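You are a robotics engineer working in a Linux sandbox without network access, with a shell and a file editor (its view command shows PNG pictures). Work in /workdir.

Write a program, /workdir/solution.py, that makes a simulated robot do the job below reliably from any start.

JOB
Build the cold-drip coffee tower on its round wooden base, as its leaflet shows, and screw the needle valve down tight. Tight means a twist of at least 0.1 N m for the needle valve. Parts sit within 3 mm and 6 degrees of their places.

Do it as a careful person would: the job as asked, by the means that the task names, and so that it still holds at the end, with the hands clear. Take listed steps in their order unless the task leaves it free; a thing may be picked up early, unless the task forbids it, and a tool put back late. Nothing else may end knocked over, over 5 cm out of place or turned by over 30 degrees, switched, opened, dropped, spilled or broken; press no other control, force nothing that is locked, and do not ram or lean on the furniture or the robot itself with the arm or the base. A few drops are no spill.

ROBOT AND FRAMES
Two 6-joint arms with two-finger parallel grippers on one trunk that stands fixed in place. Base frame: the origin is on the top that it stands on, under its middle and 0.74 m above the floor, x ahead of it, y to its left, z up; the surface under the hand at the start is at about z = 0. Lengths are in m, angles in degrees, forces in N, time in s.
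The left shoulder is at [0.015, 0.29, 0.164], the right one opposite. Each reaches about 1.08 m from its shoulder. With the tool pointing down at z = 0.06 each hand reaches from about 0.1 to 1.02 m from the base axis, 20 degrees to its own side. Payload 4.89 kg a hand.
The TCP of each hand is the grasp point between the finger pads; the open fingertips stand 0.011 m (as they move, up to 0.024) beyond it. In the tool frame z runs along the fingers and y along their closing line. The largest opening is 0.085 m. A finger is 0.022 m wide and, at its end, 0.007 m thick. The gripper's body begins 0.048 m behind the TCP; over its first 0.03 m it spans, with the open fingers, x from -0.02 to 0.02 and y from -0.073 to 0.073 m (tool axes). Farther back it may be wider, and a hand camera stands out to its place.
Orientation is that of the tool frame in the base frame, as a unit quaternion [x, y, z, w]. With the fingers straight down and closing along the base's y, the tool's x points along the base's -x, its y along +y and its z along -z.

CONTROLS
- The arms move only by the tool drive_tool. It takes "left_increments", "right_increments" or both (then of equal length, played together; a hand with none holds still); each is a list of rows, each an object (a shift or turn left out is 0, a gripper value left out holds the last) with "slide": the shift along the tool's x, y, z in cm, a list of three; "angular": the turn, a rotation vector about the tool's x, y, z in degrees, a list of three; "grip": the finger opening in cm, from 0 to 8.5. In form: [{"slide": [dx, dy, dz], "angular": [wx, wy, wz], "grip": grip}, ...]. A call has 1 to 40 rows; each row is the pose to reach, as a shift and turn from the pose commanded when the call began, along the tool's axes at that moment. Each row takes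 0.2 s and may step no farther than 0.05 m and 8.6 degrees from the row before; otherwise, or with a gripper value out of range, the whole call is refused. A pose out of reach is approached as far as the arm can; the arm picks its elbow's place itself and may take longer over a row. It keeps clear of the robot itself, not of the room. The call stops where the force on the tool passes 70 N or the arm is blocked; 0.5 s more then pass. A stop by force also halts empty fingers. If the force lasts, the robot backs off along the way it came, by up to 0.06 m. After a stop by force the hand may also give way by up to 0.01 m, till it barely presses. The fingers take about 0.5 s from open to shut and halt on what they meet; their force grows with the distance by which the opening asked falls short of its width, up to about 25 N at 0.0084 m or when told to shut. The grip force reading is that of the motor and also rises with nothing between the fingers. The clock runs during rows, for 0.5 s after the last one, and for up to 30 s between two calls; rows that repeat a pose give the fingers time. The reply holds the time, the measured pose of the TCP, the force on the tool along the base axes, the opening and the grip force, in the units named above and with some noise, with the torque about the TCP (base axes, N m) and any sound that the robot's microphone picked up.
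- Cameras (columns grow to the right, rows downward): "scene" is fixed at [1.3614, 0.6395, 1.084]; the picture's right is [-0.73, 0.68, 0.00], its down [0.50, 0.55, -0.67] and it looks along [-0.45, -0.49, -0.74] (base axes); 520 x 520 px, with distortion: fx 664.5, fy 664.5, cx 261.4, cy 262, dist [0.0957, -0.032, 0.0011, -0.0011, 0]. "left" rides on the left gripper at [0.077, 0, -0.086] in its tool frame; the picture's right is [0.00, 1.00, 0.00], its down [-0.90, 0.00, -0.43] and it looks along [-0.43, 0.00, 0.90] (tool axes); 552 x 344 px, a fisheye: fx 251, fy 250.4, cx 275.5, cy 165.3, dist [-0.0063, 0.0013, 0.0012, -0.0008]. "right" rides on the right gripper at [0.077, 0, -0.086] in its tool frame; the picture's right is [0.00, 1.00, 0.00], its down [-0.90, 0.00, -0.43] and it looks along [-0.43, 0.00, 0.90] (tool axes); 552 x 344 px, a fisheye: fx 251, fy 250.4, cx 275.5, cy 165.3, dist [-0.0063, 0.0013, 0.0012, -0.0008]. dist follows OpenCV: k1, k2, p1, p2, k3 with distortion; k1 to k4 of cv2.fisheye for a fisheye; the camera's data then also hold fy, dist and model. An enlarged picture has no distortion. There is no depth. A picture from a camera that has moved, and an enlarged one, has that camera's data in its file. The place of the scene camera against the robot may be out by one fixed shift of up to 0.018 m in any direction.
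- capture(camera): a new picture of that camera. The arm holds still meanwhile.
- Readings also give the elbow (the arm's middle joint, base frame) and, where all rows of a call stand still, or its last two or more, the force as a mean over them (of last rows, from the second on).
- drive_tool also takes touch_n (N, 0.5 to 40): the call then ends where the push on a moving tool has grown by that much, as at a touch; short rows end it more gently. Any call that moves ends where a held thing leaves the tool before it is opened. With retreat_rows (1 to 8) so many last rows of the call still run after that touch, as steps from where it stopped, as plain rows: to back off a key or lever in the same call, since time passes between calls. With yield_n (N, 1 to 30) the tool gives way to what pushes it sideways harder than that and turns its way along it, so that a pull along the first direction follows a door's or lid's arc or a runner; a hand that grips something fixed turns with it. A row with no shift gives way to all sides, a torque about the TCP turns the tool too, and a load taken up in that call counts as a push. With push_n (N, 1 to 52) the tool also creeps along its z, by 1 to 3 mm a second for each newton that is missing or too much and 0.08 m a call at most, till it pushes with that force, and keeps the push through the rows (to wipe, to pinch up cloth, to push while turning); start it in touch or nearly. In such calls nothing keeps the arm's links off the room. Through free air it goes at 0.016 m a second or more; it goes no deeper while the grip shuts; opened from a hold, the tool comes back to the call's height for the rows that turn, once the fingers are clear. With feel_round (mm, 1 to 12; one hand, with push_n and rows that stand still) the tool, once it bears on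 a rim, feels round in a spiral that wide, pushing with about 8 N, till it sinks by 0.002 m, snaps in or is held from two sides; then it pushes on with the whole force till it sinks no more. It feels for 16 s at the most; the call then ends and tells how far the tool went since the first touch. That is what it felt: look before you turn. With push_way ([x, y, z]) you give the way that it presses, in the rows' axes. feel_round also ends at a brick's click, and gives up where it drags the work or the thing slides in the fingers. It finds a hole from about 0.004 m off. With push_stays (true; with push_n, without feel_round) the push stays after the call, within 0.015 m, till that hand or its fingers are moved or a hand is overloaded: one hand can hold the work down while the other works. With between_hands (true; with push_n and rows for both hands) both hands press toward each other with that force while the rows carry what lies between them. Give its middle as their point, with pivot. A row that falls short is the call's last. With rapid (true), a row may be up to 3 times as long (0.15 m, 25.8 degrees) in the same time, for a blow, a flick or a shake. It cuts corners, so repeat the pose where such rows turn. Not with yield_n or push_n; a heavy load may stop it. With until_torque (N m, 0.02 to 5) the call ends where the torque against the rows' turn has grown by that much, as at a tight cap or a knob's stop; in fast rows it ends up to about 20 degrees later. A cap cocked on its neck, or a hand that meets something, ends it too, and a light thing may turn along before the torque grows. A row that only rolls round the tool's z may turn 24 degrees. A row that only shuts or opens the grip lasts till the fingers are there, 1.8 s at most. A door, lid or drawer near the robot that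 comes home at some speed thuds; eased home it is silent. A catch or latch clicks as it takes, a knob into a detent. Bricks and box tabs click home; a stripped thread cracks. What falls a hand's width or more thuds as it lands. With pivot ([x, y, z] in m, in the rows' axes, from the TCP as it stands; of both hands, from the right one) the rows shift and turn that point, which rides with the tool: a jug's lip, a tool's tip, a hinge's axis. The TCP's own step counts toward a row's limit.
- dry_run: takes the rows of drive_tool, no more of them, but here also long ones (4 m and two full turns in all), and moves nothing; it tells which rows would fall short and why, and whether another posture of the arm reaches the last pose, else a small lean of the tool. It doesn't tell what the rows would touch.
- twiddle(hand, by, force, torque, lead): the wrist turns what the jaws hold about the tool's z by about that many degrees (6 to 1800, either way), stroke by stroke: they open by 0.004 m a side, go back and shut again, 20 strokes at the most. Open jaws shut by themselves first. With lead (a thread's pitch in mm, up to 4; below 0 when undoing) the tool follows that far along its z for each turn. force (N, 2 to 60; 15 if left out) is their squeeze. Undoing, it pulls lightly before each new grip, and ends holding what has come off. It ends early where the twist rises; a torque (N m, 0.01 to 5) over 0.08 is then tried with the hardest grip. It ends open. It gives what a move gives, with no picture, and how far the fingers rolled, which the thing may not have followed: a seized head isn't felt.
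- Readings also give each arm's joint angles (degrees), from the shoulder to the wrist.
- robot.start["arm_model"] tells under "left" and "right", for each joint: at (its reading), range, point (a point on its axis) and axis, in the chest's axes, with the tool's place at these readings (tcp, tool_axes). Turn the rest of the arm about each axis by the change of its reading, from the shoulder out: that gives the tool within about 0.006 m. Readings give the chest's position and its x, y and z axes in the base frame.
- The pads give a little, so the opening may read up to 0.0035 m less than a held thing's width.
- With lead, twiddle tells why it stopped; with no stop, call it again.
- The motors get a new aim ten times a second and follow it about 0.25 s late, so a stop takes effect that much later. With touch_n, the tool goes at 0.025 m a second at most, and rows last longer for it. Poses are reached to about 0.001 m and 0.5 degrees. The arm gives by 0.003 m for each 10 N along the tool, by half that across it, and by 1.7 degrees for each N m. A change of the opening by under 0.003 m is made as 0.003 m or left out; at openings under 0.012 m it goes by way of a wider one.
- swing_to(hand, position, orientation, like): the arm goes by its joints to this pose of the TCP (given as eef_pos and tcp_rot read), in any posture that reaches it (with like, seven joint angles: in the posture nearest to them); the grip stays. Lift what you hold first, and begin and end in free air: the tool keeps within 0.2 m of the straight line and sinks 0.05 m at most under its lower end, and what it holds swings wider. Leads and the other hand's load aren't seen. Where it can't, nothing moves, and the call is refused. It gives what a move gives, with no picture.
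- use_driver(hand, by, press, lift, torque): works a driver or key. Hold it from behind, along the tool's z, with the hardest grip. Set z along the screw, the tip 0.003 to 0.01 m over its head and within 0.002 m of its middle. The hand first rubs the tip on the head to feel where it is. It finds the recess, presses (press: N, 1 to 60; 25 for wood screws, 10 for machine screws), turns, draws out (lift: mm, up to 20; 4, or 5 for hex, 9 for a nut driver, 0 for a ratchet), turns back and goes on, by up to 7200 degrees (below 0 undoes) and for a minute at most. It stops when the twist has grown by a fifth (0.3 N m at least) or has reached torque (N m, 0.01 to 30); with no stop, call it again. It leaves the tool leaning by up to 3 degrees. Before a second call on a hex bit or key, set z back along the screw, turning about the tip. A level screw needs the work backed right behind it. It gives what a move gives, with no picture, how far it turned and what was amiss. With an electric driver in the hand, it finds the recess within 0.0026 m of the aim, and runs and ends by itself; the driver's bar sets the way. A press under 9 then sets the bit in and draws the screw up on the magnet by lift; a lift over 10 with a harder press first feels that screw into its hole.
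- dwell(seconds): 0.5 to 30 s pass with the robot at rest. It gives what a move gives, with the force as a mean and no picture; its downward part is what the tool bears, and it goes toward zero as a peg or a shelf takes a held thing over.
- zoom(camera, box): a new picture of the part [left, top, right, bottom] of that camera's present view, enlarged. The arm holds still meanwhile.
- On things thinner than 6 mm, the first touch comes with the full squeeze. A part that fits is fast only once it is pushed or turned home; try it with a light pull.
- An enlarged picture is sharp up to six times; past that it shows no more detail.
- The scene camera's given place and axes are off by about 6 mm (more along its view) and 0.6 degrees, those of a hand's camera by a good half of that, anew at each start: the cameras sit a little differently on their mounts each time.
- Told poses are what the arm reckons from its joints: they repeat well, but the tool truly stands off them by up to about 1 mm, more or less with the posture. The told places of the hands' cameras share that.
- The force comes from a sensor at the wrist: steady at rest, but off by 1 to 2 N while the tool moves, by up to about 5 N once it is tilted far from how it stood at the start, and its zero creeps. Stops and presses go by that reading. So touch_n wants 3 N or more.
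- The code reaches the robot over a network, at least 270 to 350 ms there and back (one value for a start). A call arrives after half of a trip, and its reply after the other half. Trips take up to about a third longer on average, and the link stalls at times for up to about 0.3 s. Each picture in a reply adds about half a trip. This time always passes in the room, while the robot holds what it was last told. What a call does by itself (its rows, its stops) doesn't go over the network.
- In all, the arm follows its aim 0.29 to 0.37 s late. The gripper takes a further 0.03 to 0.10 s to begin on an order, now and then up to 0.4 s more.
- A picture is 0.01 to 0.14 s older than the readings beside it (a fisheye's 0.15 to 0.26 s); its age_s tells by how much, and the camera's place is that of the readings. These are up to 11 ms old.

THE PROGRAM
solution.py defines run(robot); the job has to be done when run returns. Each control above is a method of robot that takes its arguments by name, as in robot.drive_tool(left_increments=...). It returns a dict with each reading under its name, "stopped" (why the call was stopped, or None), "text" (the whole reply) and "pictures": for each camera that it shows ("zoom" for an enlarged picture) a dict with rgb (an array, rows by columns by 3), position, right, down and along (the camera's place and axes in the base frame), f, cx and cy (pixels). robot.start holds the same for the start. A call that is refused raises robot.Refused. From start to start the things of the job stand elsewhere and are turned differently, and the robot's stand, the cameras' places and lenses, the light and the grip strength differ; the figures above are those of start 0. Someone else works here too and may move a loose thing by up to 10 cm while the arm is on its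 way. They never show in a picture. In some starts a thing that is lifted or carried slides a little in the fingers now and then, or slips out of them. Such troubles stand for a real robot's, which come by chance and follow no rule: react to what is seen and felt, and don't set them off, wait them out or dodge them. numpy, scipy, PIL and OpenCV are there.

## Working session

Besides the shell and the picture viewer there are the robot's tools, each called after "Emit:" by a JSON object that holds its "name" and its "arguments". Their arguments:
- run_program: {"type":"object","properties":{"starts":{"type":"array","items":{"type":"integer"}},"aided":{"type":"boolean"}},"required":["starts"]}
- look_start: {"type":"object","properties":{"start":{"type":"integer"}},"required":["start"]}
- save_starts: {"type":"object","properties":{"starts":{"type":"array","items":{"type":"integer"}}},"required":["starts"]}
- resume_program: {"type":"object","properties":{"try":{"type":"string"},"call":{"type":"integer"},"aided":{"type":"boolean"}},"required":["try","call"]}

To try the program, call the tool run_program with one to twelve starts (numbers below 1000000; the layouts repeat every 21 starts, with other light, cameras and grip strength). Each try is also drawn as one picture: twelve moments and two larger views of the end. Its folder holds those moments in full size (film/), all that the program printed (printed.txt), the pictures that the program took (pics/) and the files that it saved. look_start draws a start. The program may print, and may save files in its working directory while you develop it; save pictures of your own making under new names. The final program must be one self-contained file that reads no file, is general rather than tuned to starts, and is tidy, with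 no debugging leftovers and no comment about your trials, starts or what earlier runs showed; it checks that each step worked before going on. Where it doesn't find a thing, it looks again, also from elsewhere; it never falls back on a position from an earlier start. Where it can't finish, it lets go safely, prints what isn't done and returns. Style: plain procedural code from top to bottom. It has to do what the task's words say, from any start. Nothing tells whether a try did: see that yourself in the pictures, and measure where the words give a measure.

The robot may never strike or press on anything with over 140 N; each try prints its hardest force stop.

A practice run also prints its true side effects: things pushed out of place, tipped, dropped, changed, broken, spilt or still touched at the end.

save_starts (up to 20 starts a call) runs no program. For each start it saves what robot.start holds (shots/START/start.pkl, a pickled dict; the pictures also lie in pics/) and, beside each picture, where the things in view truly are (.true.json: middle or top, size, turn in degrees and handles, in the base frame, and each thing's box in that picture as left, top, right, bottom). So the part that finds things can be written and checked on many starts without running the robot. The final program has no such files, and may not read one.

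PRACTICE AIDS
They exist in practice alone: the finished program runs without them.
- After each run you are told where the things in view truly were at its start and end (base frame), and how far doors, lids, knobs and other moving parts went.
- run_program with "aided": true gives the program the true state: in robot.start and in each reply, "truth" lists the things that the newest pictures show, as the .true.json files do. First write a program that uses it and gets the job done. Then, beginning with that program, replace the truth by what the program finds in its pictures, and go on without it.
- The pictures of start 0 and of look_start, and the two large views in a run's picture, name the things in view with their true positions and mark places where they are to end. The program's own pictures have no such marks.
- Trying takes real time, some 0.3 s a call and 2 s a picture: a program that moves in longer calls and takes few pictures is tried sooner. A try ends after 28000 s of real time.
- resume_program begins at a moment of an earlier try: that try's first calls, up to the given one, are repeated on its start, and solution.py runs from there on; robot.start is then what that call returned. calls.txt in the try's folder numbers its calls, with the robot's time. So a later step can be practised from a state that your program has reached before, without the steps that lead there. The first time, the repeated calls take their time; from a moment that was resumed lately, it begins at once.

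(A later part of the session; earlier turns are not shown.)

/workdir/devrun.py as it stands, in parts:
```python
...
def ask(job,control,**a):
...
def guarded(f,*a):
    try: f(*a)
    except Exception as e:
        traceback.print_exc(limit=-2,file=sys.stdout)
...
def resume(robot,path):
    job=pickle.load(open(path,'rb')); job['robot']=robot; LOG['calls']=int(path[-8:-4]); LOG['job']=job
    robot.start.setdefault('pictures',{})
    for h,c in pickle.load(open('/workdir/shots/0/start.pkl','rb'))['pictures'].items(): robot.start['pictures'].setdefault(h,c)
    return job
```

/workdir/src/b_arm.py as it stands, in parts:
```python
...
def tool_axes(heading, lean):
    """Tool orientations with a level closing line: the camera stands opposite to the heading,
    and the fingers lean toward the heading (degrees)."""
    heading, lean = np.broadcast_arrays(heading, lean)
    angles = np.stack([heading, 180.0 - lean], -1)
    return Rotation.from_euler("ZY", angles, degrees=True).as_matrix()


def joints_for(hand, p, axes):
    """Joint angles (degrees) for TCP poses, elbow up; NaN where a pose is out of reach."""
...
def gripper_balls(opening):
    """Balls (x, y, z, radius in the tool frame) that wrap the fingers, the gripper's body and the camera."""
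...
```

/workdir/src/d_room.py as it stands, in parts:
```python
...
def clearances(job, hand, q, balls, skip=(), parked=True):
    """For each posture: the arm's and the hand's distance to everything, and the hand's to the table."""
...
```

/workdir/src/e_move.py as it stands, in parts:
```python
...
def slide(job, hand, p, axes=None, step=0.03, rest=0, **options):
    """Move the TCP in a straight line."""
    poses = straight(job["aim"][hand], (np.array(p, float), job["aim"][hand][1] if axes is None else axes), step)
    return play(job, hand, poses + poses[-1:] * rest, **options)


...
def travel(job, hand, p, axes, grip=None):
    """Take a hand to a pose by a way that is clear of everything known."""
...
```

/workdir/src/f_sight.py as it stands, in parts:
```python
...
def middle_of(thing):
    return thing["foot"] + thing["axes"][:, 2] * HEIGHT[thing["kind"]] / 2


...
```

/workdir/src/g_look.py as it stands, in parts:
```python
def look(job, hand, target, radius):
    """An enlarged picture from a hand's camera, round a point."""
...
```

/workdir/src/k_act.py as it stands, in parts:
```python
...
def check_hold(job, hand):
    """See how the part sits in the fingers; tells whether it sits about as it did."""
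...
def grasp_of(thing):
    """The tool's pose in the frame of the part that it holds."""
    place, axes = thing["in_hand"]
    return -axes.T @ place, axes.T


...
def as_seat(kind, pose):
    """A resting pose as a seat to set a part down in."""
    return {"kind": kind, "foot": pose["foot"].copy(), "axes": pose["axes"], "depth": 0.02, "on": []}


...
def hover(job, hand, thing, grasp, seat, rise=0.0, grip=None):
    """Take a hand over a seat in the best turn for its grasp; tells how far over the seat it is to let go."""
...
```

```bash
cd /workdir; grep -n -E "^plan|TROUBLE|TRUTH|search" runs/021_start0/log.txt | cut -c1-170 | head -80; tail -22 runs/021_start0/log.txt | cut -c1-220
```

```text
1:plan surveyed
10:plan learnt
12:plan take needle merit=0.916 hand=right number=22 turn=30 opening=0.0362 lean=-10 shallow=0
17:plan pull funnel right [0.9] [190.0] [-12.0] [-56.6 56.6]
22:  TRUTH @71 funnel now at [943 -11 9]
25:  search funnel 2 [943.8 -9.0 0.0] [0.0 0.0 1.0]
26:plan pull funnel right [0.9] [190.0] [-12.0] [-56.6 56.6]
31:  TRUTH @85 funnel now at [935 -3 9]
34:  search funnel 2 [936.0 -1.3 0.0] [0.0 0.0 1.0]
35:plan pull funnel right [0.9] [200.0] [-12.0] [-56.6 56.6]
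40:  TRUTH @99 funnel now at [926 6 9]
43:  search funnel 2 [927.5 5.9 0.0] [0.0 0.0 1.0]
44:plan pull funnel right [0.9] [200.0] [-12.0] [-49.5 49.5]
49:  TRUTH @113 funnel now at [917 15 9]
52:  search funnel 2 [918.3 15.5 0.0] [0.0 0.0 1.0]
53:plan pull funnel right [0.9] [200.0] [-12.0] [-38.9 38.9]
58:  TRUTH @127 funnel now at [909 24 9]
61:  search funnel 2 [909.8 24.7 0.0] [0.0 0.0 1.0]
62:plan pull funnel right [0.9] [200.0] [-12.0] [-39.0 22.5]
67:  TRUTH @141 funnel now at [902 32 9]
70:  search funnel 2 [903.5 32.8 0.0] [0.0 0.0 1.0]
71:plan pull funnel right [0.9] [200.0] [-12.0] [-30.3 17.5]
76:  TRUTH @155 funnel now at [896 35 9]
79:  search funnel 2 [897.2 34.8 0.0] [0.0 0.0 1.0]
80:plan pull funnel right [0.9] [200.0] [-12.0] [-26.0 15.0]
85:  TRUTH @169 funnel now at [884 41 15]
87:  TRUTH @171 funnel now at [882 43 9]
89:plan pull funnel right [0.9] [150.0] [-12.0] [-10.6 10.6]
92:  TROUBLE the right arm was stopped on its way
101:plan staged
103:plan take carafe merit=0.996 hand=left number=23 turn=0 opening=0.06 lean=-5 shallow=0
112:  TRUTH @199 carafe now at [796 -28 52]
115:plan take funnel merit=0.834 hand=left number=20 turn=190 opening=0.068 lean=-20 shallow=0
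124:  TRUTH @214 funnel now at [796 -29 90]
127:plan take post merit=0.996 hand=right number=23 turn=60 opening=0.029 lean=-5 shallow=0
136:  TRUTH @230 post now at [845 -51 68]
139:plan take post merit=0.996 hand=right number=23 turn=60 opening=0.029 lean=-5 shallow=0
149:  TRUTH @246 post now at [792 28 68]
152:plan take post merit=0.996 hand=right number=23 turn=60 opening=0.029 lean=-5 shallow=0
161:  TRUTH @261 post now at [751 -58 68]
167:plan take ring merit=0.996 hand=left number=23 turn=60 opening=0.0615 lean=-5 shallow=0
179:  TRUTH @284 ring now at [796 -27 125]
182:plan take chamber merit=0.975 hand=left number=22 turn=140 opening=0.069 lean=-10 shallow=0
191:  TRUTH @299 chamber now at [796 -28 140]
194:plan take filter merit=0.662 hand=right number=22 turn=170 opening=0.0266 lean=-10 shallow=0
203:  TRUTH @316 filter now at [795 -27 138]
206:  TROUBLE the filter has not stayed in its place
207:plan take filter merit=0.474 hand=right number=23 turn=210 opening=0.0196 lean=-5 shallow=0
211:  TROUBLE the fingers met something over the filter
212:plan take filter merit=0.427 hand=left number=23 turn=40 opening=0.0196 lean=-5 shallow=0
223:  TROUBLE the filter has not stayed in its place
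224:plan take filter merit=0.492 hand=right number=23 turn=230 opening=0.0196 lean=-5 shallow=0
235:  TROUBLE the filter has not stayed in its place
236:plan take filter merit=0.511 hand=left number=23 turn=50 opening=0.0196 lean=-5 shallow=0
247:plan take sieve merit=0.521 hand=right number=22 turn=220 opening=0.026 lean=-10 shallow=0
258:plan take post merit=0.975 hand=right number=22 turn=50 opening=0.029 lean=-10 shallow=0
267:  TRUTH @400 post now at [845 -51 183]
270:plan take post merit=0.996 hand=left number=23 turn=60 opening=0.029 lean=-5 shallow=0
280:  TRUTH @417 post now at [792 27 183]
283:plan take post merit=0.996 hand=right number=23 turn=0 opening=0.029 lean=-5 shallow=0
299:  TRUTH @443 post now at [751 -57 183]
305:plan take ring merit=0.954 hand=left number=21 turn=160 opening=0.0615 lean=-15 shallow=0
316:  TRUTH @465 ring now at [796 -27 240]
319:plan take finial merit=0.897 hand=right number=21 turn=0 opening=0.032 lean=-15 shallow=0
328:  TRUTH @481 finial now at [846 -52 254]
331:plan take finial merit=0.936 hand=left number=23 turn=80 opening=0.032 lean=-5 shallow=0
340:  TRUTH @497 finial now at [792 27 254]
343:plan take finial merit=0.936 hand=right number=23 turn=0 opening=0.032 lean=-5 shallow=0
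352:  TRUTH @513 finial now at [751 -58 254]
355:plan take vessel merit=0.975 hand=right number=22 turn=0 opening=0.073 lean=-10 shallow=0
366:plan take lid merit=0.668 hand=right number=22 turn=0 opening=0.0726 lean=-10 shallow=0
377:plan take needle merit=0.912 hand=right number=19 turn=250 opening=0.0362 lean=-25 shallow=0
387:plan screw
  short [1.4 -1.4 -0.0] 0
      543 drive r  z=320.7 F=[-0.5 0.0 0.0] M=[-0.04 -0.07 0.01] w=65.5 g=0 
  131 done lid agree 0.76 view 1.00 d=[1.3 -0.6 0.2] rot=[-0.2 0.1 0.0] at [798.3 -28.5 296.8]
plan take needle merit=0.912 hand=right number=19 turn=250 opening=0.0362 lean=-25 shallow=0
   @call 545 t 1217.3
  132 look needle agree 0.64 view 0.96 d=[-1.2 -1.6 -3.9] rot=[-1.4 -4.4 -0.0] at [734.0 -152.2 1.1]
      549 drive r touch_n z=110.6 F=[-1.1 -1.2 0.1] M=[0.14 -0.15 -0.04] w=36.5 g=0 
      550 drive r  z=110.9 F=[-0.8 -0.6 0.6] M=[0.09 -0.18 -0.04] w=22.0 g=25 
  133 hold needle agree 0.61 view 0.90 d=[-0.2 -0.0 -3.0] rot=[0.1 0.4 0.2] at [798.0 -28.2 325.4]
  134 seat lid agree 0.74 view 0.50 d=[1.2 -1.0 0.6] rot=[0.0 0.0 0.0] at [798.1 -28.9 297.2]
      557 drive r touch_n z=367.0 F=[-1.3 -0.7 -0.6] M=[0.09 -0.07 0.00] w=22.0 g=25 
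      558 drive r touch_n z=347.3 F=[-1.0 -1.0 -1.0] M=[0.07 -0.07 0.02] w=22.0 g=25 
  short [1.5 -0.9 -2.6] 0
plan screw
   @call 558 t 1250.6
Traceback (most recent call last):
  File "/workdir/src/n_build.py", line 57, in build_step
    screw_down(job, hand, seat)
    ~~~~~~~~~~^^^^^^^^^^^^^^^^^
  File "/workdir/src/m_screw.py", line 6, in screw_down
    raise KeyError("screw")
KeyError: 'screw'
```

View /workdir/runs/021_start0/film.png

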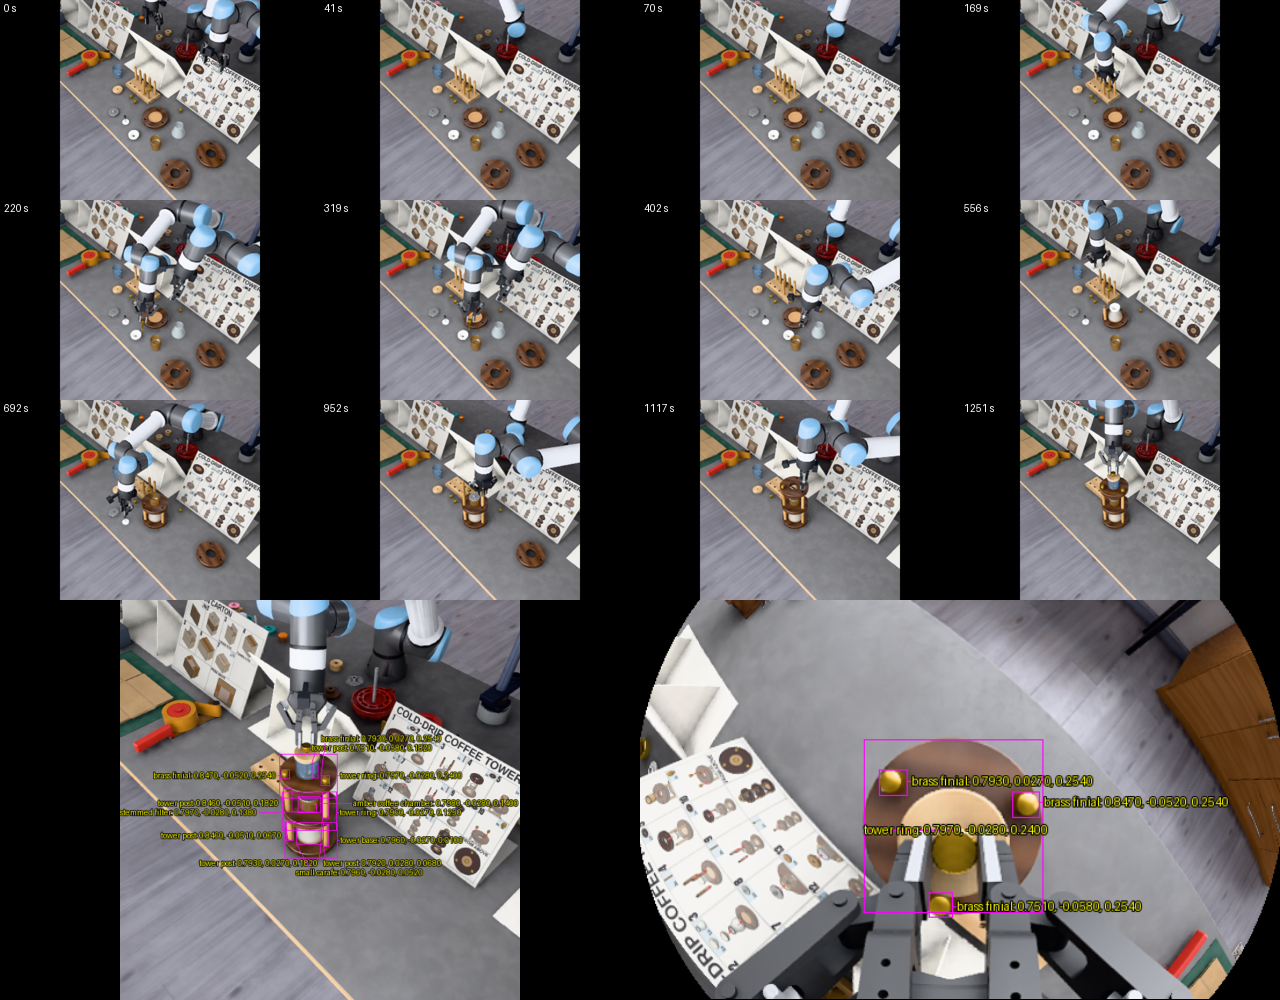

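```bash
cd /workdir; sed -n '12,35p;80,102p;194,257p' runs/021_start0/log.txt | cut -c1-200
```

```text
plan take needle merit=0.916 hand=right number=22 turn=30 opening=0.0362 lean=-10 shallow=0
   @call 59 t 147.6
  007 look needle agree 0.59 view 0.86 d=[5.2 0.2 -3.0] rot=[-0.1 -2.6 0.0] at [735.1 -150.6 2.0]
      63 drive r touch_n z=108.6 F=[-0.7 0.7 -0.3] M=[-0.11 -0.11 0.03] w=36.8 g=0 
      64 drive r  z=108.9 F=[-0.9 0.4 0.9] M=[-0.06 -0.17 0.02] w=21.5 g=24 
plan pull funnel right [0.9] [190.0] [-12.0] [-56.6 56.6]
   @call 65 t 176.7
  008 hold needle agree 0.63 view 0.89 d=[1.1 -0.5 -1.6] rot=[0.1 -0.4 -0.0] at [932.0 2.8 27.0]
  009 look funnel agree 0.80 view 0.90 d=[-0.8 -0.9 1.0] rot=[0.0 0.0 0.0] at [951.1 -19.3 1.0]
      70 drive r touch_n z=110.8 F=[-1.1 -0.1 -0.9] M=[-0.06 -0.11 -0.03] w=21.5 g=25 
  TRUTH @71 funnel now at [943 -11 9]
      71 drive r touch_n z=111.4 F=[-0.9 -0.1 -1.1] M=[-0.05 -0.10 -0.05] w=21.5 g=25 
  010 look funnel agree 0.18 view 0.75 d=[-1.2 -3.1 0.1] rot=[0.0 0.0 0.0] at [893.1 34.4 0.1]
  search funnel 2 [943.8 -9.0 0.0] [0.0 0.0 1.0]
plan pull funnel right [0.9] [190.0] [-12.0] [-56.6 56.6]
   @call 79 t 212.3
  011 hold needle agree 0.66 view 0.89 d=[-0.1 -0.7 -0.6] rot=[0.1 -0.2 0.0] at [922.8 12.2 28.0]
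  012 look funnel agree 0.80 view 0.92 d=[-0.9 -1.9 0.8] rot=[0.0 0.0 0.0] at [942.9 -10.9 0.8]
      84 drive r touch_n z=112.4 F=[-0.8 -0.1 -0.7] M=[-0.04 -0.07 -0.04] w=21.5 g=25 
  TRUTH @85 funnel now at [935 -3 9]
      85 drive r touch_n z=112.7 F=[-0.7 -0.3 -1.3] M=[-0.02 -0.09 -0.04] w=21.5 g=25 
  013 look funnel agree 0.16 view 0.76 d=[-0.9 -2.1 0.1] rot=[0.0 0.0 0.0] at [885.0 44.0 0.1]
  search funnel 2 [936.0 -1.3 0.0] [0.0 0.0 1.0]
plan pull funnel right [0.9] [200.0] [-12.0] [-56.6 56.6]
plan pull funnel right [0.9] [200.0] [-12.0] [-26.0 15.0]
   @call 163 t 405.1
  029 hold needle agree 0.65 view 0.91 d=[-0.2 0.2 -0.0] rot=[0.1 0.0 0.0] at [871.1 50.2 28.4]
  030 look funnel agree 0.79 view 0.97 d=[-0.6 -0.7 0.6] rot=[0.0 0.0 0.0] at [896.7 34.1 0.6]
      168 drive r touch_n z=112.6 F=[-1.3 0.1 -1.3] M=[-0.05 -0.16 -0.04] w=21.5 g=25 
  TRUTH @169 funnel now at [884 41 15]
      169 drive r touch_n z=112.7 F=[-0.6 -0.1 -0.9] M=[-0.04 -0.12 -0.05] w=21.5 g=25 
  TRUTH @171 funnel now at [882 43 9]
  031 look funnel agree 0.79 view 0.96 d=[11.7 -6.9 1.0] rot=[0.0 0.0 0.0] at [882.1 42.4 1.0]
plan pull funnel right [0.9] [150.0] [-12.0] [-10.6 10.6]
   @call 172 t 423.4
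      173 drive r  z=198.7 F=[-0.8 0.3 -1.3] M=[-0.10 -0.09 -0.03] w=21.5 g=25 right hand out of reach, approached as far as the arm can: row 34 (row 34: the arm would meet the other arm; short by 0.0
  TROUBLE the right arm was stopped on its way
  032 hold needle agree 0.66 view 0.88 d=[0.7 0.0 0.9] rot=[0.2 0.1 0.1] at [905.7 51.5 102.4]
  033 hold needle agree 0.71 view 0.89 d=[-0.2 0.0 -0.5] rot=[-0.0 -0.0 0.0] at [735.2 -151.4 40.4]
      180 drive r touch_n z=122.6 F=[-0.9 1.0 -0.1] M=[0.01 -0.05 0.02] w=21.5 g=25 stopped in row 12 (right hand): the force on the tool changed by as much as was asked; the commanded pose now lies o
      181 drive r touch_n z=122.1 F=[-0.2 0.8 -0.6] M=[-0.10 -0.02 0.00] w=21.5 g=25 stopped in row 4 (right hand): the force on the tool changed by as much as was asked; the commanded pose now lies o
      182 drive r touch_n z=108.8 F=[-0.9 0.7 0.0] M=[-0.08 -0.11 0.02] w=21.5 g=26 stopped in row 10 (right hand): the force on the tool changed by as much as was asked; the commanded pose now lies o
  short [0.2 0.2 -2.6] 0
      183 drive r  z=108.8 F=[-0.6 0.7 -0.2] M=[-0.10 -0.09 0.02] w=28.7 g=0 
  034 done needle agree 0.66 view 0.85 d=[0.4 0.5 -2.5] rot=[0.2 -3.8 -0.0] at [735.5 -150.1 2.5]
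plan staged
   @call 185 t 454.9
plan take filter merit=0.662 hand=right number=22 turn=170 opening=0.0266 lean=-10 shallow=0
   @call 301 t 678.1
  068 look filter agree 0.74 view 1.00 d=[-0.8 -0.6 0.8] rot=[0.0 0.0 0.0] at [926.4 -118.1 0.8]
      306 drive r touch_n z=67.0 F=[-0.9 -0.2 0.0] M=[-0.02 -0.08 0.01] w=26.7 g=0 
      307 drive r  z=67.1 F=[-0.6 -0.2 -0.3] M=[-0.01 -0.08 0.00] w=12.8 g=25 
  069 hold filter agree 0.61 view 0.78 d=[-0.0 -0.7 1.2] rot=[-0.3 0.0 -0.0] at [794.9 -27.6 187.5]
  070 seat chamber agree 0.54 view 0.77 d=[-0.5 -1.6 0.9] rot=[0.0 0.0 0.0] at [796.4 -28.1 107.9]
      315 drive r touch_n z=189.1 F=[-1.2 -0.1 -0.5] M=[0.00 -0.15 0.00] w=12.8 g=25 
  short [-2.0 1.0 13.7] 0.014
  TRUTH @316 filter now at [795 -27 138]
      316 drive r  z=189.3 F=[-1.0 -0.3 0.4] M=[0.00 -0.17 0.00] w=19.7 g=0 
  071 done filter agree 0.72 view 0.81 d=[-1.3 0.9 6.1] rot=[-0.6 0.6 -0.0] at [795.2 -26.8 115.6]
  TROUBLE the filter has not stayed in its place
plan take filter merit=0.474 hand=right number=23 turn=210 opening=0.0196 lean=-5 shallow=0
   @call 318 t 725.1
  072 look filter agree 0.64 view 0.76 d=[-0.9 0.4 -0.1] rot=[0.0 0.0 0.0] at [794.3 -26.4 115.5]
      322 drive r touch_n z=190.4 F=[-0.5 -0.1 0.0] M=[-0.01 -0.08 0.00] w=19.7 g=0 stopped in row 10 (right hand): the force on the tool changed by as much as was asked; the commanded pose now lies o
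  TROUBLE the fingers met something over the filter
plan take filter merit=0.427 hand=left number=23 turn=40 opening=0.0196 lean=-5 shallow=0
   @call 323 t 736.3
  073 look filter agree 0.64 view 0.82 d=[1.2 -1.8 -0.4] rot=[0.0 0.0 0.0] at [795.5 -28.2 115.2]
      328 drive l touch_n z=182.2 F=[-1.0 -1.4 -0.4] M=[0.15 -0.09 0.02] w=20.0 g=0 
      329 drive l  z=182.2 F=[-0.5 -0.9 -0.1] M=[0.13 -0.06 0.02] w=12.8 g=25 
  074 hold filter agree 0.62 view 0.81 d=[-0.3 1.4 -2.5] rot=[0.9 0.3 0.0] at [797.2 -26.1 184.0]
  075 seat chamber agree 0.52 view 0.77 d=[-1.0 0.6 -0.6] rot=[0.0 0.0 0.0] at [795.6 -27.1 106.4]
      336 drive l touch_n z=185.1 F=[-0.6 -1.5 -0.8] M=[0.19 -0.09 0.04] w=12.8 g=25 
  short [0.8 -0.2 6.5] 0.007
      337 drive l  z=185.1 F=[-0.6 -1.6 -0.5] M=[0.20 -0.09 0.04] w=19.7 g=0 
  076 done filter agree 0.74 view 0.81 d=[1.4 -0.9 7.2] rot=[0.2 0.5 -0.0] at [797.3 -28.2 116.7]
  TROUBLE the filter has not stayed in its place
plan take filter merit=0.492 hand=right number=23 turn=230 opening=0.0196 lean=-5 shallow=0
   @call 339 t 775.1
  077 look filter agree 0.66 view 0.80 d=[-2.3 1.6 -0.9] rot=[0.0 0.0 0.0] at [795.0 -26.6 115.8]
      344 drive r touch_n z=183.8 F=[-0.9 -0.4 -0.3] M=[0.03 -0.13 -0.01] w=19.7 g=0 
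      345 drive r  z=183.9 F=[-0.8 -0.3 0.8] M=[0.04 -0.14 -0.01] w=12.8 g=24 
  078 hold filter agree 0.59 view 0.84 d=[0.3 -1.8 -4.1] rot=[-0.7 -0.2 -0.0] at [796.6 -28.6 183.2]
  079 seat chamber agree 0.55 view 0.78 d=[1.7 -0.6 0.8] rot=[0.0 0.0 0.0] at [797.5 -27.9 107.8]
      352 drive r touch_n z=187.8 F=[-1.2 -0.3 -0.4] M=[0.03 -0.18 -0.01] w=12.8 g=25 
  short [0.5 0.4 7.0] 0.007
      353 drive r  z=187.9 F=[-0.8 -0.5 0.0] M=[0.05 -0.12 -0.01] w=19.7 g=0 
  080 done filter agree 0.73 view 0.80 d=[0.7 1.9 7.3] rot=[-0.6 -0.3 -0.0] at [797.7 -25.8 116.8]
  TROUBLE the filter has not stayed in its place
plan take filter merit=0.511 hand=left number=23 turn=50 opening=0.0196 lean=-5 shallow=0
   @call 355 t 816.0
  081 look filter agree 0.70 view 0.83 d=[-0.4 -2.4 -0.6] rot=[0.0 0.0 0.0] at [797.3 -28.2 116.2]
      360 drive l touch_n z=182.8 F=[-1.0 -1.3 -0.1] M=[0.17 -0.12 0.02] w=19.7 g=0 
      361 drive l  z=182.9 F=[-0.7 -1.5 -0.4] M=[0.20 -0.08 0.01] w=12.8 g=25 
  082 hold filter agree 0.67 view 0.84 d=[0.0 0.2 -4.0] rot=[-0.6 1.1 -0.1] at [797.4 -27.2 183.0]
  083 seat chamber agree 0.47 view 0.79 d=[1.2 0.8 -1.1] rot=[0.0 0.0 0.0] at [798.2 -26.9 105.9]
      368 drive l touch_n z=193.2 F=[-1.0 -1.1 -0.2] M=[0.15 -0.15 0.03] w=12.8 g=25 
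  short [0.1 -0.4 13.6] 0.014
      369 drive l  z=193.2 F=[-0.6 -1.2 -0.4] M=[0.15 -0.08 0.04] w=19.7 g=0 
  084 done filter agree 0.69 view 0.83 d=[-0.0 0.4 3.3] rot=[0.2 0.2 0.0] at [797.8 -26.7 112.8]
plan take sieve merit=0.521 hand=right number=22 turn=220 opening=0.026 lean=-10 shallow=0
   @call 371 t 861.6
  085 look sieve agree 0.54 view 0.87 d=[-1.5 -0.6 -0.2] rot=[0.0 0.0 0.0] at [934.8 -215.4 -0.2]
      376 drive r touch_n z=35.9 F=[-0.9 -0.2 -0.3] M=[-0.02 -0.12 0.01] w=26.4 g=0 
      377 drive r  z=36.0 F=[-1.1 -1.2 -0.1] M=[0.11 -0.18 0.02] w=12.8 g=25 
  086 hold sieve agree 0.62 view 0.76 d=[0.3 -0.1 1.2] rot=[1.2 -1.2 0.0] at [797.3 -26.6 188.6]
  087 seat chamber agree 0.54 view 0.40 d=[-0.7 -0.9 -0.3] rot=[0.0 0.0 0.0] at [797.1 -28.0 106.7]
      384 drive r touch_n z=203.0 F=[-0.6 -0.6 0.4] M=[0.02 -0.09 0.00] w=12.8 g=25 stopped in row 8 (right hand): the force on the tool changed by as much as was asked; the commanded pose now lies on
  short [0.1 0.3 0.1] 0
      385 drive r  z=203.0 F=[-0.5 -0.7 -0.1] M=[0.07 -0.07 0.00] w=20.0 g=0 
  088 done sieve agree 0.60 view 0.88 d=[0.1 0.5 -0.4] rot=[-0.4 -1.8 0.0] at [797.5 -27.3 167.6]
```

```bash
cd /workdir; grep -n -E "pull|TROUBLE|search|relocate" runs/021_start5/log.txt | cut -c1-170 | head -40;  grep -n -E "pull|TROUBLE|search|relocate" runs/021_start4/log.txt | cut -c1-170 | head -60; cat tmp/f1.py; cat mont.py
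```

```text
17:plan pull sieve left [0.9] [120.0] [-24.0] [-21.2 21.2]
24:plan pull sieve left [0.9] [120.0] [-12.0] [-12.5 21.7]
148:  search chamber 2 [892.2 177.8 0.0] [0.0 0.0 1.0]
149:  TROUBLE the chamber has moved
17:plan pull lid right [1.0] [120.0] [0.0] [-39.0 -22.5]
24:  search lid 2 [940.9 -243.6 0.0] [0.0 0.0 1.0]
25:plan pull lid right [1.0] [110.0] [0.0] [-30.3 -17.5]
32:  search lid 2 [932.3 -249.8 0.0] [0.0 0.0 1.0]
33:plan pull lid right [1.0] [100.0] [0.0] [-24.1 -6.5]
40:  search lid 2 [925.9 -251.9 0.0] [0.0 0.0 1.0]
41:plan pull lid right [1.0] [90.0] [0.0] [-14.5 -3.9]
48:plan pull lid right [1.0] [80.0] [0.0] [-9.7 -2.6]
55:plan pull lid right [1.0] [80.0] [0.0] [-4.8 -1.3]
62:plan pull lid right [1.0] [70.0] [0.0] [-4.8 1.3]
82:  TROUBLE the carafe has slipped out of the fingers
84:  search carafe 2 None None
85:  search carafe 4 None None
86:  search carafe 16 [750.3 188.2 0.0] [0.0 0.0 1.0]
226:  TROUBLE the filter has not stayed in its place
238:  TROUBLE the filter has not stayed in its place
244:  TROUBLE the filter has slipped out of the fingers
245:  search filter 2 None None
246:  search filter 4 None None
247:  search filter 16 None None
250:  search filter 28 None None
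251:  TROUBLE the filter cannot be found
252:  search filter 2 None None
253:  search filter 4 None None
254:  search filter 16 None None
256:  search filter 28 None None
257:  TROUBLE the filter cannot be found
258:  search filter 2 None None
259:  search filter 4 None None
260:  search filter 16 None None
262:  search filter 28 None None
263:  TROUBLE the filter cannot be found
264:  search filter 2 None None
265:  search filter 4 None None
266:  search filter 16 None None
268:  search filter 28 None None
269:  TROUBLE the filter cannot be found
270:  search filter 2 None None
271:  search filter 4 None None
272:  search filter 16 None None
274:  search filter 28 None None
275:  TROUBLE the filter cannot be found
from devvis import *
import sys
d=pickle.load(open(sys.argv[1],'rb')); p=thaw(d['picture'])
mont([overlay(p,[],label=False),overlay(p,[d['fit']],d['others'],label=False)],2)
import sys
from PIL import Image
def mont(out, files, cols=3, scale=1.0):
    ims=[Image.open(f).convert('RGB') for f in files]
    if scale!=1: ims=[i.resize((int(i.width*scale),int(i.height*scale)),Image.LANCZOS) for i in ims]
    w=max(i.width for i in ims); h=max(i.height for i in ims)
    rows=(len(ims)+cols-1)//cols
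    im=Image.new('RGB',(w*min(cols,len(ims)),h*rows))
    for k,i in enumerate(ims): im.paste(i,(w*(k%cols),h*(k//cols)))
    im.save(out)
if __name__=='__main__':
    mont(sys.argv[1],sys.argv[4:],int(sys.argv[2]),float(sys.argv[3]))
```

```bash
cd /workdir; ./py mont.py tmp/m.png 3 0.7 runs/021_start0/ov007.jpg runs/021_start0/ov008.jpg runs/021_start0/ov009.jpg runs/021_start0/ov033.jpg runs/021_start0/ov133.jpg runs/021_start0/ov071.jpg; python3 -c "
from PIL import Image; print(Image.open('/workdir/tmp/m.png').size)"
```

```text
(1158, 772)
```

View /workdir/tmp/m.png

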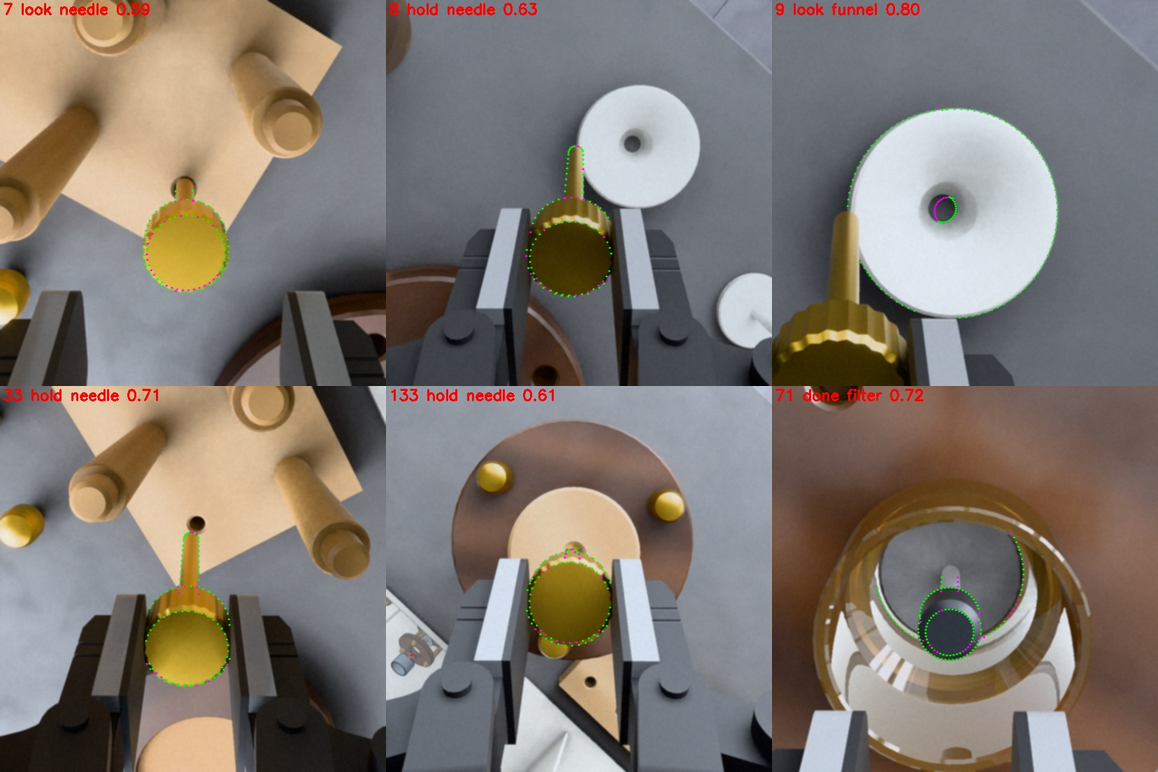

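```bash
cd /workdir; sed -n '12,24p;69,100p;236,246p' runs/021_start4/log.txt | cut -c1-260; sed -n '17,36p' runs/021_start5/log.txt | cut -c1-200; tail -14 runs/021_start5/log.txt | cut -c1-250 | head -8
```

```text
plan take needle merit=0.975 hand=right number=22 turn=30 opening=0.0362 lean=-10 shallow=0
   @call 59 t 144.9
  007 look needle agree 0.58 view 0.87 d=[4.8 1.4 -3.5] rot=[0.1 -2.4 -0.0] at [735.2 -99.2 1.5]
      63 drive r touch_n z=108.7 F=[-0.4 0.5 0.7] M=[-0.06 -0.07 -0.01] w=36.0 g=0 
      64 drive r  z=108.9 F=[-0.1 0.6 0.8] M=[-0.08 -0.03 0.00] w=21.6 g=28 
plan pull lid right [1.0] [120.0] [0.0] [-39.0 -22.5]
   @call 65 t 176.6
  008 hold needle agree 0.63 view 0.88 d=[0.2 -0.9 -2.5] rot=[0.0 -0.3 0.0] at [925.9 -252.0 26.0]
  009 look lid agree 0.68 view 0.98 d=[-0.7 -1.3 1.5] rot=[0.0 0.0 0.0] at [950.5 -237.6 1.5]
      70 drive r touch_n z=118.7 F=[0.2 0.8 0.2] M=[-0.10 0.02 -0.03] w=21.6 g=28 
      71 drive r touch_n z=118.8 F=[0.6 0.9 -0.4] M=[-0.13 0.11 -0.04] w=21.6 g=28 
  010 look lid agree 0.06 view 0.84 d=[-0.5 -0.3 0.1] rot=[0.0 0.0 0.0] at [911.2 -260.2 0.1]
  search lid 2 [940.9 -243.6 0.0] [0.0 0.0 1.0]
  029 hold needle agree 0.66 view 0.89 d=[0.2 0.2 0.4] rot=[0.1 0.2 -0.0] at [734.4 -99.0 39.3]
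      145 drive r touch_n z=108.7 F=[-0.4 0.5 2.6] M=[-0.10 -0.03 -0.02] w=21.6 g=28 
  short [-0.5 -0.3 -2.3] 0
      146 drive r  z=107.6 F=[0.1 0.6 0.8] M=[-0.08 0.02 -0.01] w=28.8 g=0 
  030 done needle agree 0.61 view 0.87 d=[-1.0 0.4 -2.2] rot=[1.0 -2.8 0.0] at [734.2 -98.8 2.8]
plan staged
   @call 148 t 297.8
plan take carafe merit=0.996 hand=left number=23 turn=0 opening=0.06 lean=-5 shallow=0
   @call 148 t 297.8
  031 look carafe agree 0.61 view 1.00 d=[-0.2 -0.2 -1.0] rot=[0.0 0.0 0.0] at [748.6 184.5 -1.0]
      153 drive l touch_n z=78.1 F=[-0.4 -0.3 -0.1] M=[0.04 -0.06 0.01] w=60.5 g=0 
      154 drive l  z=78.1 F=[-0.6 -0.3 0.0] M=[0.04 -0.09 0.00] w=46.1 g=28 
      155 drive l  z=113.5 F=[-0.3 -0.1 0.1] M=[0.02 -0.05 -0.02] w=17.3 g=4 stopped in row 3 (left hand): the held thing left the tool; the commanded pose is now the measured one
  TROUBLE the carafe has slipped out of the fingers
  TRUTH @156 carafe now at [751 188 36]
  search carafe 2 None None
  search carafe 4 None None
  search carafe 16 [750.3 188.2 0.0] [0.0 0.0 1.0]
plan take carafe merit=0.996 hand=left number=23 turn=0 opening=0.06 lean=-5 shallow=0
   @call 193 t 451.8
  032 look carafe agree 0.60 view 1.00 d=[0.7 0.7 -1.2] rot=[0.0 0.0 0.0] at [751.0 188.9 -1.2]
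      197 drive l touch_n z=77.9 F=[-0.6 -0.5 -0.1] M=[0.06 -0.08 -0.01] w=60.5 g=0 
      198 drive l  z=78.0 F=[-0.7 0.6 0.3] M=[-0.08 -0.13 0.00] w=46.1 g=28 
  033 hold carafe agree 0.62 view 0.91 d=[-0.6 2.0 -1.3] rot=[0.2 0.0 -0.0] at [825.8 24.9 33.1]
  034 seat base agree 0.58 view 0.62 d=[-1.0 0.1 -0.1] rot=[0.0 0.0 -0.4] at [825.4 23.8 -0.1]
      205 drive l touch_n z=94.3 F=[-0.5 -0.3 0.5] M=[0.09 -0.01 0.01] w=46.1 g=28 
  short [-0.2 -0.2 -2.0] 0
  TRUTH @206 carafe now at [827 23 52]
      206 drive l  z=93.2 F=[-0.8 -0.6 0.0] M=[0.09 -0.10 0.00] w=53.1 g=0 
  035 done carafe agree 0.61 view 1.00 d=[-0.4 0.0 -1.7] rot=[0.2 0.0 0.0] at [825.3 23.8 15.3]
plan take funnel merit=0.933 hand=left number=20 turn=140 opening=0.068 lean=-20 shallow=0
   @call 208 t 507.8
      395 drive l  z=193.6 F=[-0.3 0.5 0.5] M=[-0.06 -0.06 0.00] w=19.5 g=0 
  084 done filter agree 0.71 view 0.84 d=[0.8 0.3 6.3] rot=[-0.4 0.4 -0.0] at [825.7 24.4 115.8]
  TROUBLE the filter has not stayed in its place
plan take filter merit=0.454 hand=left number=23 turn=200 opening=0.0196 lean=-5 shallow=0
   @call 397 t 884.9
  085 look filter agree 0.71 view 0.79 d=[0.6 0.4 -0.7] rot=[0.0 0.0 0.0] at [826.2 24.9 115.1]
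      401 drive l touch_n z=181.9 F=[-0.5 -0.1 0.6] M=[-0.04 -0.08 0.01] w=19.5 g=0 
      402 drive l  z=181.9 F=[-0.4 0.6 0.7] M=[-0.06 -0.07 0.01] w=12.8 g=28 
  TROUBLE the filter has slipped out of the fingers
  search filter 2 None None
  search filter 4 None None
plan pull sieve left [0.9] [120.0] [-24.0] [-21.2 21.2]
   @call 66 t 186.4
  008 hold needle agree 0.61 view 0.92 d=[1.9 -1.8 -2.8] rot=[-0.7 -0.1 -0.3] at [945.5 41.5 31.3]
  009 look sieve agree 0.54 view 0.87 d=[0.1 -0.5 -2.1] rot=[0.0 0.0 0.0] at [953.4 35.1 -2.1]
      71 drive l touch_n z=109.6 F=[0.0 -0.5 -0.7] M=[0.09 0.01 0.04] w=22.0 g=30 
      72 drive l touch_n z=109.7 F=[0.0 -1.0 -1.3] M=[0.07 -0.08 0.06] w=22.0 g=30 
  010 look sieve agree 0.51 view 0.79 d=[2.1 -1.9 -1.4] rot=[0.0 0.0 0.0] at [934.4 54.3 -1.4]
plan pull sieve left [0.9] [120.0] [-12.0] [-12.5 21.7]
   @call 75 t 205.8
  011 hold needle agree 0.68 view 0.93 d=[0.7 -0.1 -0.3] rot=[-0.1 -0.3 0.0] at [926.5 67.0 33.4]
  012 look sieve agree 0.59 view 0.93 d=[0.2 -0.0 -1.5] rot=[0.0 0.0 0.0] at [934.6 54.3 -1.5]
      80 drive l touch_n z=118.1 F=[-0.4 -0.4 -0.9] M=[0.08 -0.07 0.05] w=22.0 g=30 
      81 drive l touch_n z=117.7 F=[0.0 -1.1 -1.1] M=[0.17 -0.04 0.05] w=22.0 g=30 
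  013 look sieve agree 0.57 view 0.84 d=[1.2 -0.5 -0.7] rot=[0.0 0.0 0.0] at [923.2 75.5 -0.7]
  014 hold needle agree 0.66 view 0.87 d=[1.4 1.3 0.1] rot=[-0.1 -0.2 0.0] at [736.3 -149.1 39.1]
      89 drive l touch_n z=111.0 F=[0.2 0.0 -0.6] M=[0.03 -0.07 0.00] w=22.0 g=30 
  short [-0.4 -0.2 -2.9] 0
      90 drive l  z=111.0 F=[-0.2 0.2 -0.2] M=[-0.03 -0.05 0.00] w=28.8 g=0 
  015 done needle agree 0.65 view 0.86 d=[-0.3 -0.1 -4.1] rot=[0.0 -2.9 -0.0] at [734.2 -150.2 0.9]
plan staged
  112 hold needle agree 0.67 view 0.88 d=[0.9 -0.2 -4.7] rot=[-0.5 -0.0 -0.2] at [828.9 -10.1 322.5]
  113 seat lid agree 0.74 view 0.28 d=[0.5 0.2 -0.2] rot=[0.0 0.0 0.0] at [826.9 -10.9 296.4]
      454 drive l touch_n z=367.0 F=[0.2 -0.8 -1.9] M=[0.07 -0.02 0.03] w=22.0 g=30 
      455 drive l touch_n z=347.6 F=[-0.2 -0.3 -1.6] M=[0.01 -0.04 0.04] w=22.0 g=30 
  short [2.3 0.6 -3.5] 0
plan screw
   @call 455 t 974.2
Traceback (most recent call last):
```

```bash
cd /workdir; cat > solution.py <<'EOF'
import sys; sys.path.insert(0,'/workdir')
from devrun import *
def go(robot):
    job=resume(robot,'/workdir/runs/021_start0/job0065.pkl'); h='right'; n=job['held'][h]
    g=grasp_of(n); print('grasp',g[0]*1000)
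    seat=as_seat('needle',dict(foot=np.array([0.80,-0.40,0.0]),axes=np.eye(3)))
    hover(job,h,n,g,seat); check_hold(job,h); print('grasp',grasp_of(n)[0]*1000)
    p,R=job['aim'][h]
    for k in range(2):
        slide(job,h,p-0.045*UP,step=0.001,touch_n=3); r=ask(job,'dwell',seconds=1); print('touch',n['foot']*1000,tcp(job,h)[0]*1000,r[h+'_contact_force'])
        slide(job,h,tcp(job,h)[0]+0.008*UP)
    slide(job,h,p+0.03*UP); check_hold(job,h); print('grasp',grasp_of(n)[0]*1000)
    hover(job,h,n,g,{**seat,'foot':np.array([0.80,-0.10,0.30])})
    target=middle_of(n)
    H,L=[a.ravel() for a in np.meshgrid(np.arange(-150,-30,5.),np.arange(30,80,5.))]; A=tool_axes(H,L); S=A@CAMERA_AXES[:,2]
    P=target-0.33*S-A@CAMERA_IN_TOOL
    q=joints_for('left',P,A); ok=~np.isnan(q).any(1); a,b,c=clearances(job,'left',q[ok],gripper_balls(0.085),parked=False)
    sc=np.minimum(np.minimum(a,b),0.05)-0.02*abs(S[ok][:,2]); i=sc.argmax(); print(a[i],b[i],S[ok][i])
    travel(job,'left',P[ok][i],A[ok][i]); pic=look(job,'left',target,0.055)
    pickle.dump(dict(picture={k:v for k,v in pic.items() if k!='slopes'},fit={k:n[k] for k in('kind','foot','axes')},others=[]),open('side.pkl','wb'))
def run(robot):
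    guarded(go,robot)
EOF
```

```text
(no output)
```

Emit:
{"name": "resume_program", "arguments": {"try": "021_start0", "call": 65, "aided": true}}

```text
start 0: the program ran to its end; ended at 200 s after 10 calls; force stops 0; side effects: dt valve is still touched; picture: runs/022_start0/film.png
truly, at the start (base frame, m): tower base middle [0.797, -0.027, 0.01], turned 4.0 degrees; tower post middle [0.733, -0.193, 0.07], turned 90.0 degrees; tower post middle [0.687, -0.319, 0.07], turned 90.0 degrees; tower post middle [0.687, -0.277, 0.07], turned 90.0 degrees; tower post middle [0.687, -0.235, 0.07], turned 90.0 degrees; tower post middle [0.687, -0.193, 0.07], turned 90.0 degrees; tower post middle [0.687, -0.151, 0.07], turned 90.0 degrees; brass finial middle [0.795, -0.237, 0.013], turned 68.0 degrees; brass finial middle [0.805, -0.188, 0.013], turned -91.0 degrees; brass finial middle [0.663, 0.032, 0.013], turned -67.0 degrees; tower ring middle [0.946, 0.274, 0.01], turned 180.0 degrees; tower ring middle [0.752, 0.317, 0.01], turned -111.0 degrees; small carafe middle [0.774, 0.125, 0.036], turned 106.0 degrees; drip funnel middle [0.951, -0.019, 0.009], turned -165.0 degrees; amber coffee chamber middle [0.912, 0.107, 0.033], turned -37.0 degrees; stemmed filter middle [0.926, -0.118, 0.027], turned 155.0 degrees
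truly, at the end (base frame, m): tower base middle [0.797, -0.027, 0.01], turned 4.0 degrees; tower post middle [0.733, -0.193, 0.07], turned 90.0 degrees; tower post middle [0.687, -0.319, 0.07], turned 90.0 degrees; tower post middle [0.687, -0.277, 0.07], turned 90.0 degrees; tower post middle [0.687, -0.235, 0.07], turned 90.0 degrees; tower post middle [0.687, -0.193, 0.07], turned 90.0 degrees; tower post middle [0.687, -0.151, 0.07], turned 90.0 degrees; brass finial middle [0.795, -0.237, 0.013], turned 68.0 degrees; brass finial middle [0.805, -0.188, 0.013], turned -91.0 degrees; brass finial middle [0.663, 0.032, 0.013], turned -67.0 degrees; tower ring middle [0.946, 0.274, 0.01], turned 180.0 degrees; tower ring middle [0.752, 0.317, 0.01], turned -111.0 degrees; small carafe middle [0.774, 0.125, 0.036], turned 106.0 degrees; drip funnel middle [0.951, -0.019, 0.009], turned -165.0 degrees; amber coffee chamber middle [0.912, 0.107, 0.033], turned -37.0 degrees; stemmed filter middle [0.926, -0.118, 0.027], turned 155.0 degrees
grasp [  2.0232   1.3789 103.9294]
  001 hold needle agree 0.75 view 0.89 d=[-0.3 0.3 -2.0] rot=[0.1 0.3 -0.0] at [798.9 -400.2 31.6]
grasp [  1.7121   1.1332 105.8904]
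      68 drive r touch_n z=103.1 F=[-1.0 0.5 0.7] M=[-0.07 -0.15 0.02] w=21.5 g=25 stopped in row 37 (right hand): the force on the tool changed by as much as was asked; the commanded pose now lies on the row's line, as far along as the tool got
      69 dwell r seconds z=103.1 F=[-0.8 0.5 0.6] M=[-0.06 -0.11 0.02] w=21.5 g=25 
touch [ 799.1441 -399.5952   -2.7773] [ 801.5 -398.4  103.1] [-0.8, 0.5, 0.6]
      71 drive r touch_n z=103.2 F=[-0.1 0.5 0.4] M=[-0.07 -0.05 0.02] w=21.5 g=24 stopped in row 12 (right hand): the force on the tool changed by as much as was asked; the commanded pose now lies on the row's line, as far along as the tool got
      72 dwell r seconds z=103.2 F=[-0.2 0.6 0.2] M=[-0.09 -0.07 0.03] w=21.5 g=25 
touch [ 798.9441 -399.4952   -2.6773] [ 801.3 -398.3  103.2] [-0.2, 0.6, 0.2]
  002 hold needle agree 0.74 view 0.88 d=[-0.1 -0.9 -0.1] rot=[-0.1 0.2 -0.0] at [799.9 -400.5 61.2]
grasp [  1.497    1.9653 105.9811]
Traceback (most recent call last):
  File "solution.py", line 13, in go
    hover(job,h,n,g,{**seat,'foot':np.array([0.80,-0.10,0.30])})
    ~~~~~^^^^^^^^^^^^^^^^^^^^^^^^^^^^^^^^^^^^^^^^^^^^^^^^^^^^^^^
  File "/workdir/src/k_act.py", line 184, in hover
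    raise Trouble(f"the {hand} hand cannot bring the {seat['kind']} to its place")
devjob.Trouble: the right hand cannot bring the needle to its place
```

```bash
cd /workdir; cat > solution.py <<'EOF'
import sys; sys.path.insert(0,'/workdir')
from devrun import *
def go(robot):
    job=resume(robot,'/workdir/runs/021_start0/job0065.pkl'); h='right'; n=job['held'][h]
    p,R=job['aim'][h]; travel(job,h,np.array([0.80,-0.15,0.37]),R); check_hold(job,h); print('grasp',grasp_of(n)[0]*1000)
    target=middle_of(n)
    H,L=[a.ravel() for a in np.meshgrid(np.arange(-150,-30,5.),np.arange(30,80,5.))]; A=tool_axes(H,L); S=A@CAMERA_AXES[:,2]
    P=target-0.33*S-A@CAMERA_IN_TOOL
    q=joints_for('left',P,A); ok=~np.isnan(q).any(1); a,b,c=clearances(job,'left',q[ok],gripper_balls(0.085),parked=False)
    sc=np.minimum(np.minimum(a,b),0.05)-0.02*abs(S[ok][:,2]); i=sc.argmax(); print(a[i],b[i],S[ok][i])
    travel(job,'left',P[ok][i],A[ok][i]); pic=look(job,'left',target,0.055)
    pickle.dump(dict(picture={k:v for k,v in pic.items() if k!='slopes'},fit={k:n[k] for k in('kind','foot','axes')},others=[]),open('side.pkl','wb'))
def run(robot):
    guarded(go,robot)
EOF
```

```text
(no output)
```

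Emit:
{"name": "resume_program", "arguments": {"try": "021_start0", "call": 65, "aided": true}}

```text
start 0: the program ran to its end; ended at 177 s after 0 calls; force stops 0; side effects: dt valve is still touched; picture: runs/023_start0/film.png
truly, at the start (base frame, m): tower base middle [0.797, -0.027, 0.01], turned 4.0 degrees; tower post middle [0.733, -0.193, 0.07], turned 90.0 degrees; tower post middle [0.687, -0.319, 0.07], turned 90.0 degrees; tower post middle [0.687, -0.277, 0.07], turned 90.0 degrees; tower post middle [0.687, -0.235, 0.07], turned 90.0 degrees; tower post middle [0.687, -0.193, 0.07], turned 90.0 degrees; tower post middle [0.687, -0.151, 0.07], turned 90.0 degrees; brass finial middle [0.795, -0.237, 0.013], turned 68.0 degrees; brass finial middle [0.805, -0.188, 0.013], turned -91.0 degrees; brass finial middle [0.663, 0.032, 0.013], turned -67.0 degrees; tower ring middle [0.946, 0.274, 0.01], turned 180.0 degrees; tower ring middle [0.752, 0.317, 0.01], turned -111.0 degrees; small carafe middle [0.774, 0.125, 0.036], turned 106.0 degrees; drip funnel middle [0.951, -0.019, 0.009], turned -165.0 degrees; amber coffee chamber middle [0.912, 0.107, 0.033], turned -37.0 degrees; stemmed filter middle [0.926, -0.118, 0.027], turned 155.0 degrees
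truly, at the end (base frame, m): tower base middle [0.797, -0.027, 0.01], turned 4.0 degrees; tower post middle [0.733, -0.193, 0.07], turned 90.0 degrees; tower post middle [0.687, -0.319, 0.07], turned 90.0 degrees; tower post middle [0.687, -0.277, 0.07], turned 90.0 degrees; tower post middle [0.687, -0.235, 0.07], turned 90.0 degrees; tower post middle [0.687, -0.193, 0.07], turned 90.0 degrees; tower post middle [0.687, -0.151, 0.07], turned 90.0 degrees; brass finial middle [0.795, -0.237, 0.013], turned 68.0 degrees; brass finial middle [0.805, -0.188, 0.013], turned -91.0 degrees; brass finial middle [0.663, 0.032, 0.013], turned -67.0 degrees; tower ring middle [0.946, 0.274, 0.01], turned 180.0 degrees; tower ring middle [0.752, 0.317, 0.01], turned -111.0 degrees; small carafe middle [0.774, 0.125, 0.036], turned 106.0 degrees; drip funnel middle [0.951, -0.019, 0.009], turned -165.0 degrees; amber coffee chamber middle [0.912, 0.107, 0.033], turned -37.0 degrees; stemmed filter middle [0.926, -0.118, 0.027], turned 155.0 degrees
Traceback (most recent call last):
  File "solution.py", line 5, in go
    p,R=job['aim'][h]; travel(job,h,np.array([0.80,-0.15,0.37]),R); check_hold(job,h); print('grasp',grasp_of(n)[0]*1000)
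                       ~~~~~~^^^^^^^^^^^^^^^^^^^^^^^^^^^^^^^^^^^^^
  File "/workdir/src/e_move.py", line 78, in travel
    raise Trouble(f"no clear way for the {hand} hand")
devjob.Trouble: no clear way for the right hand
```

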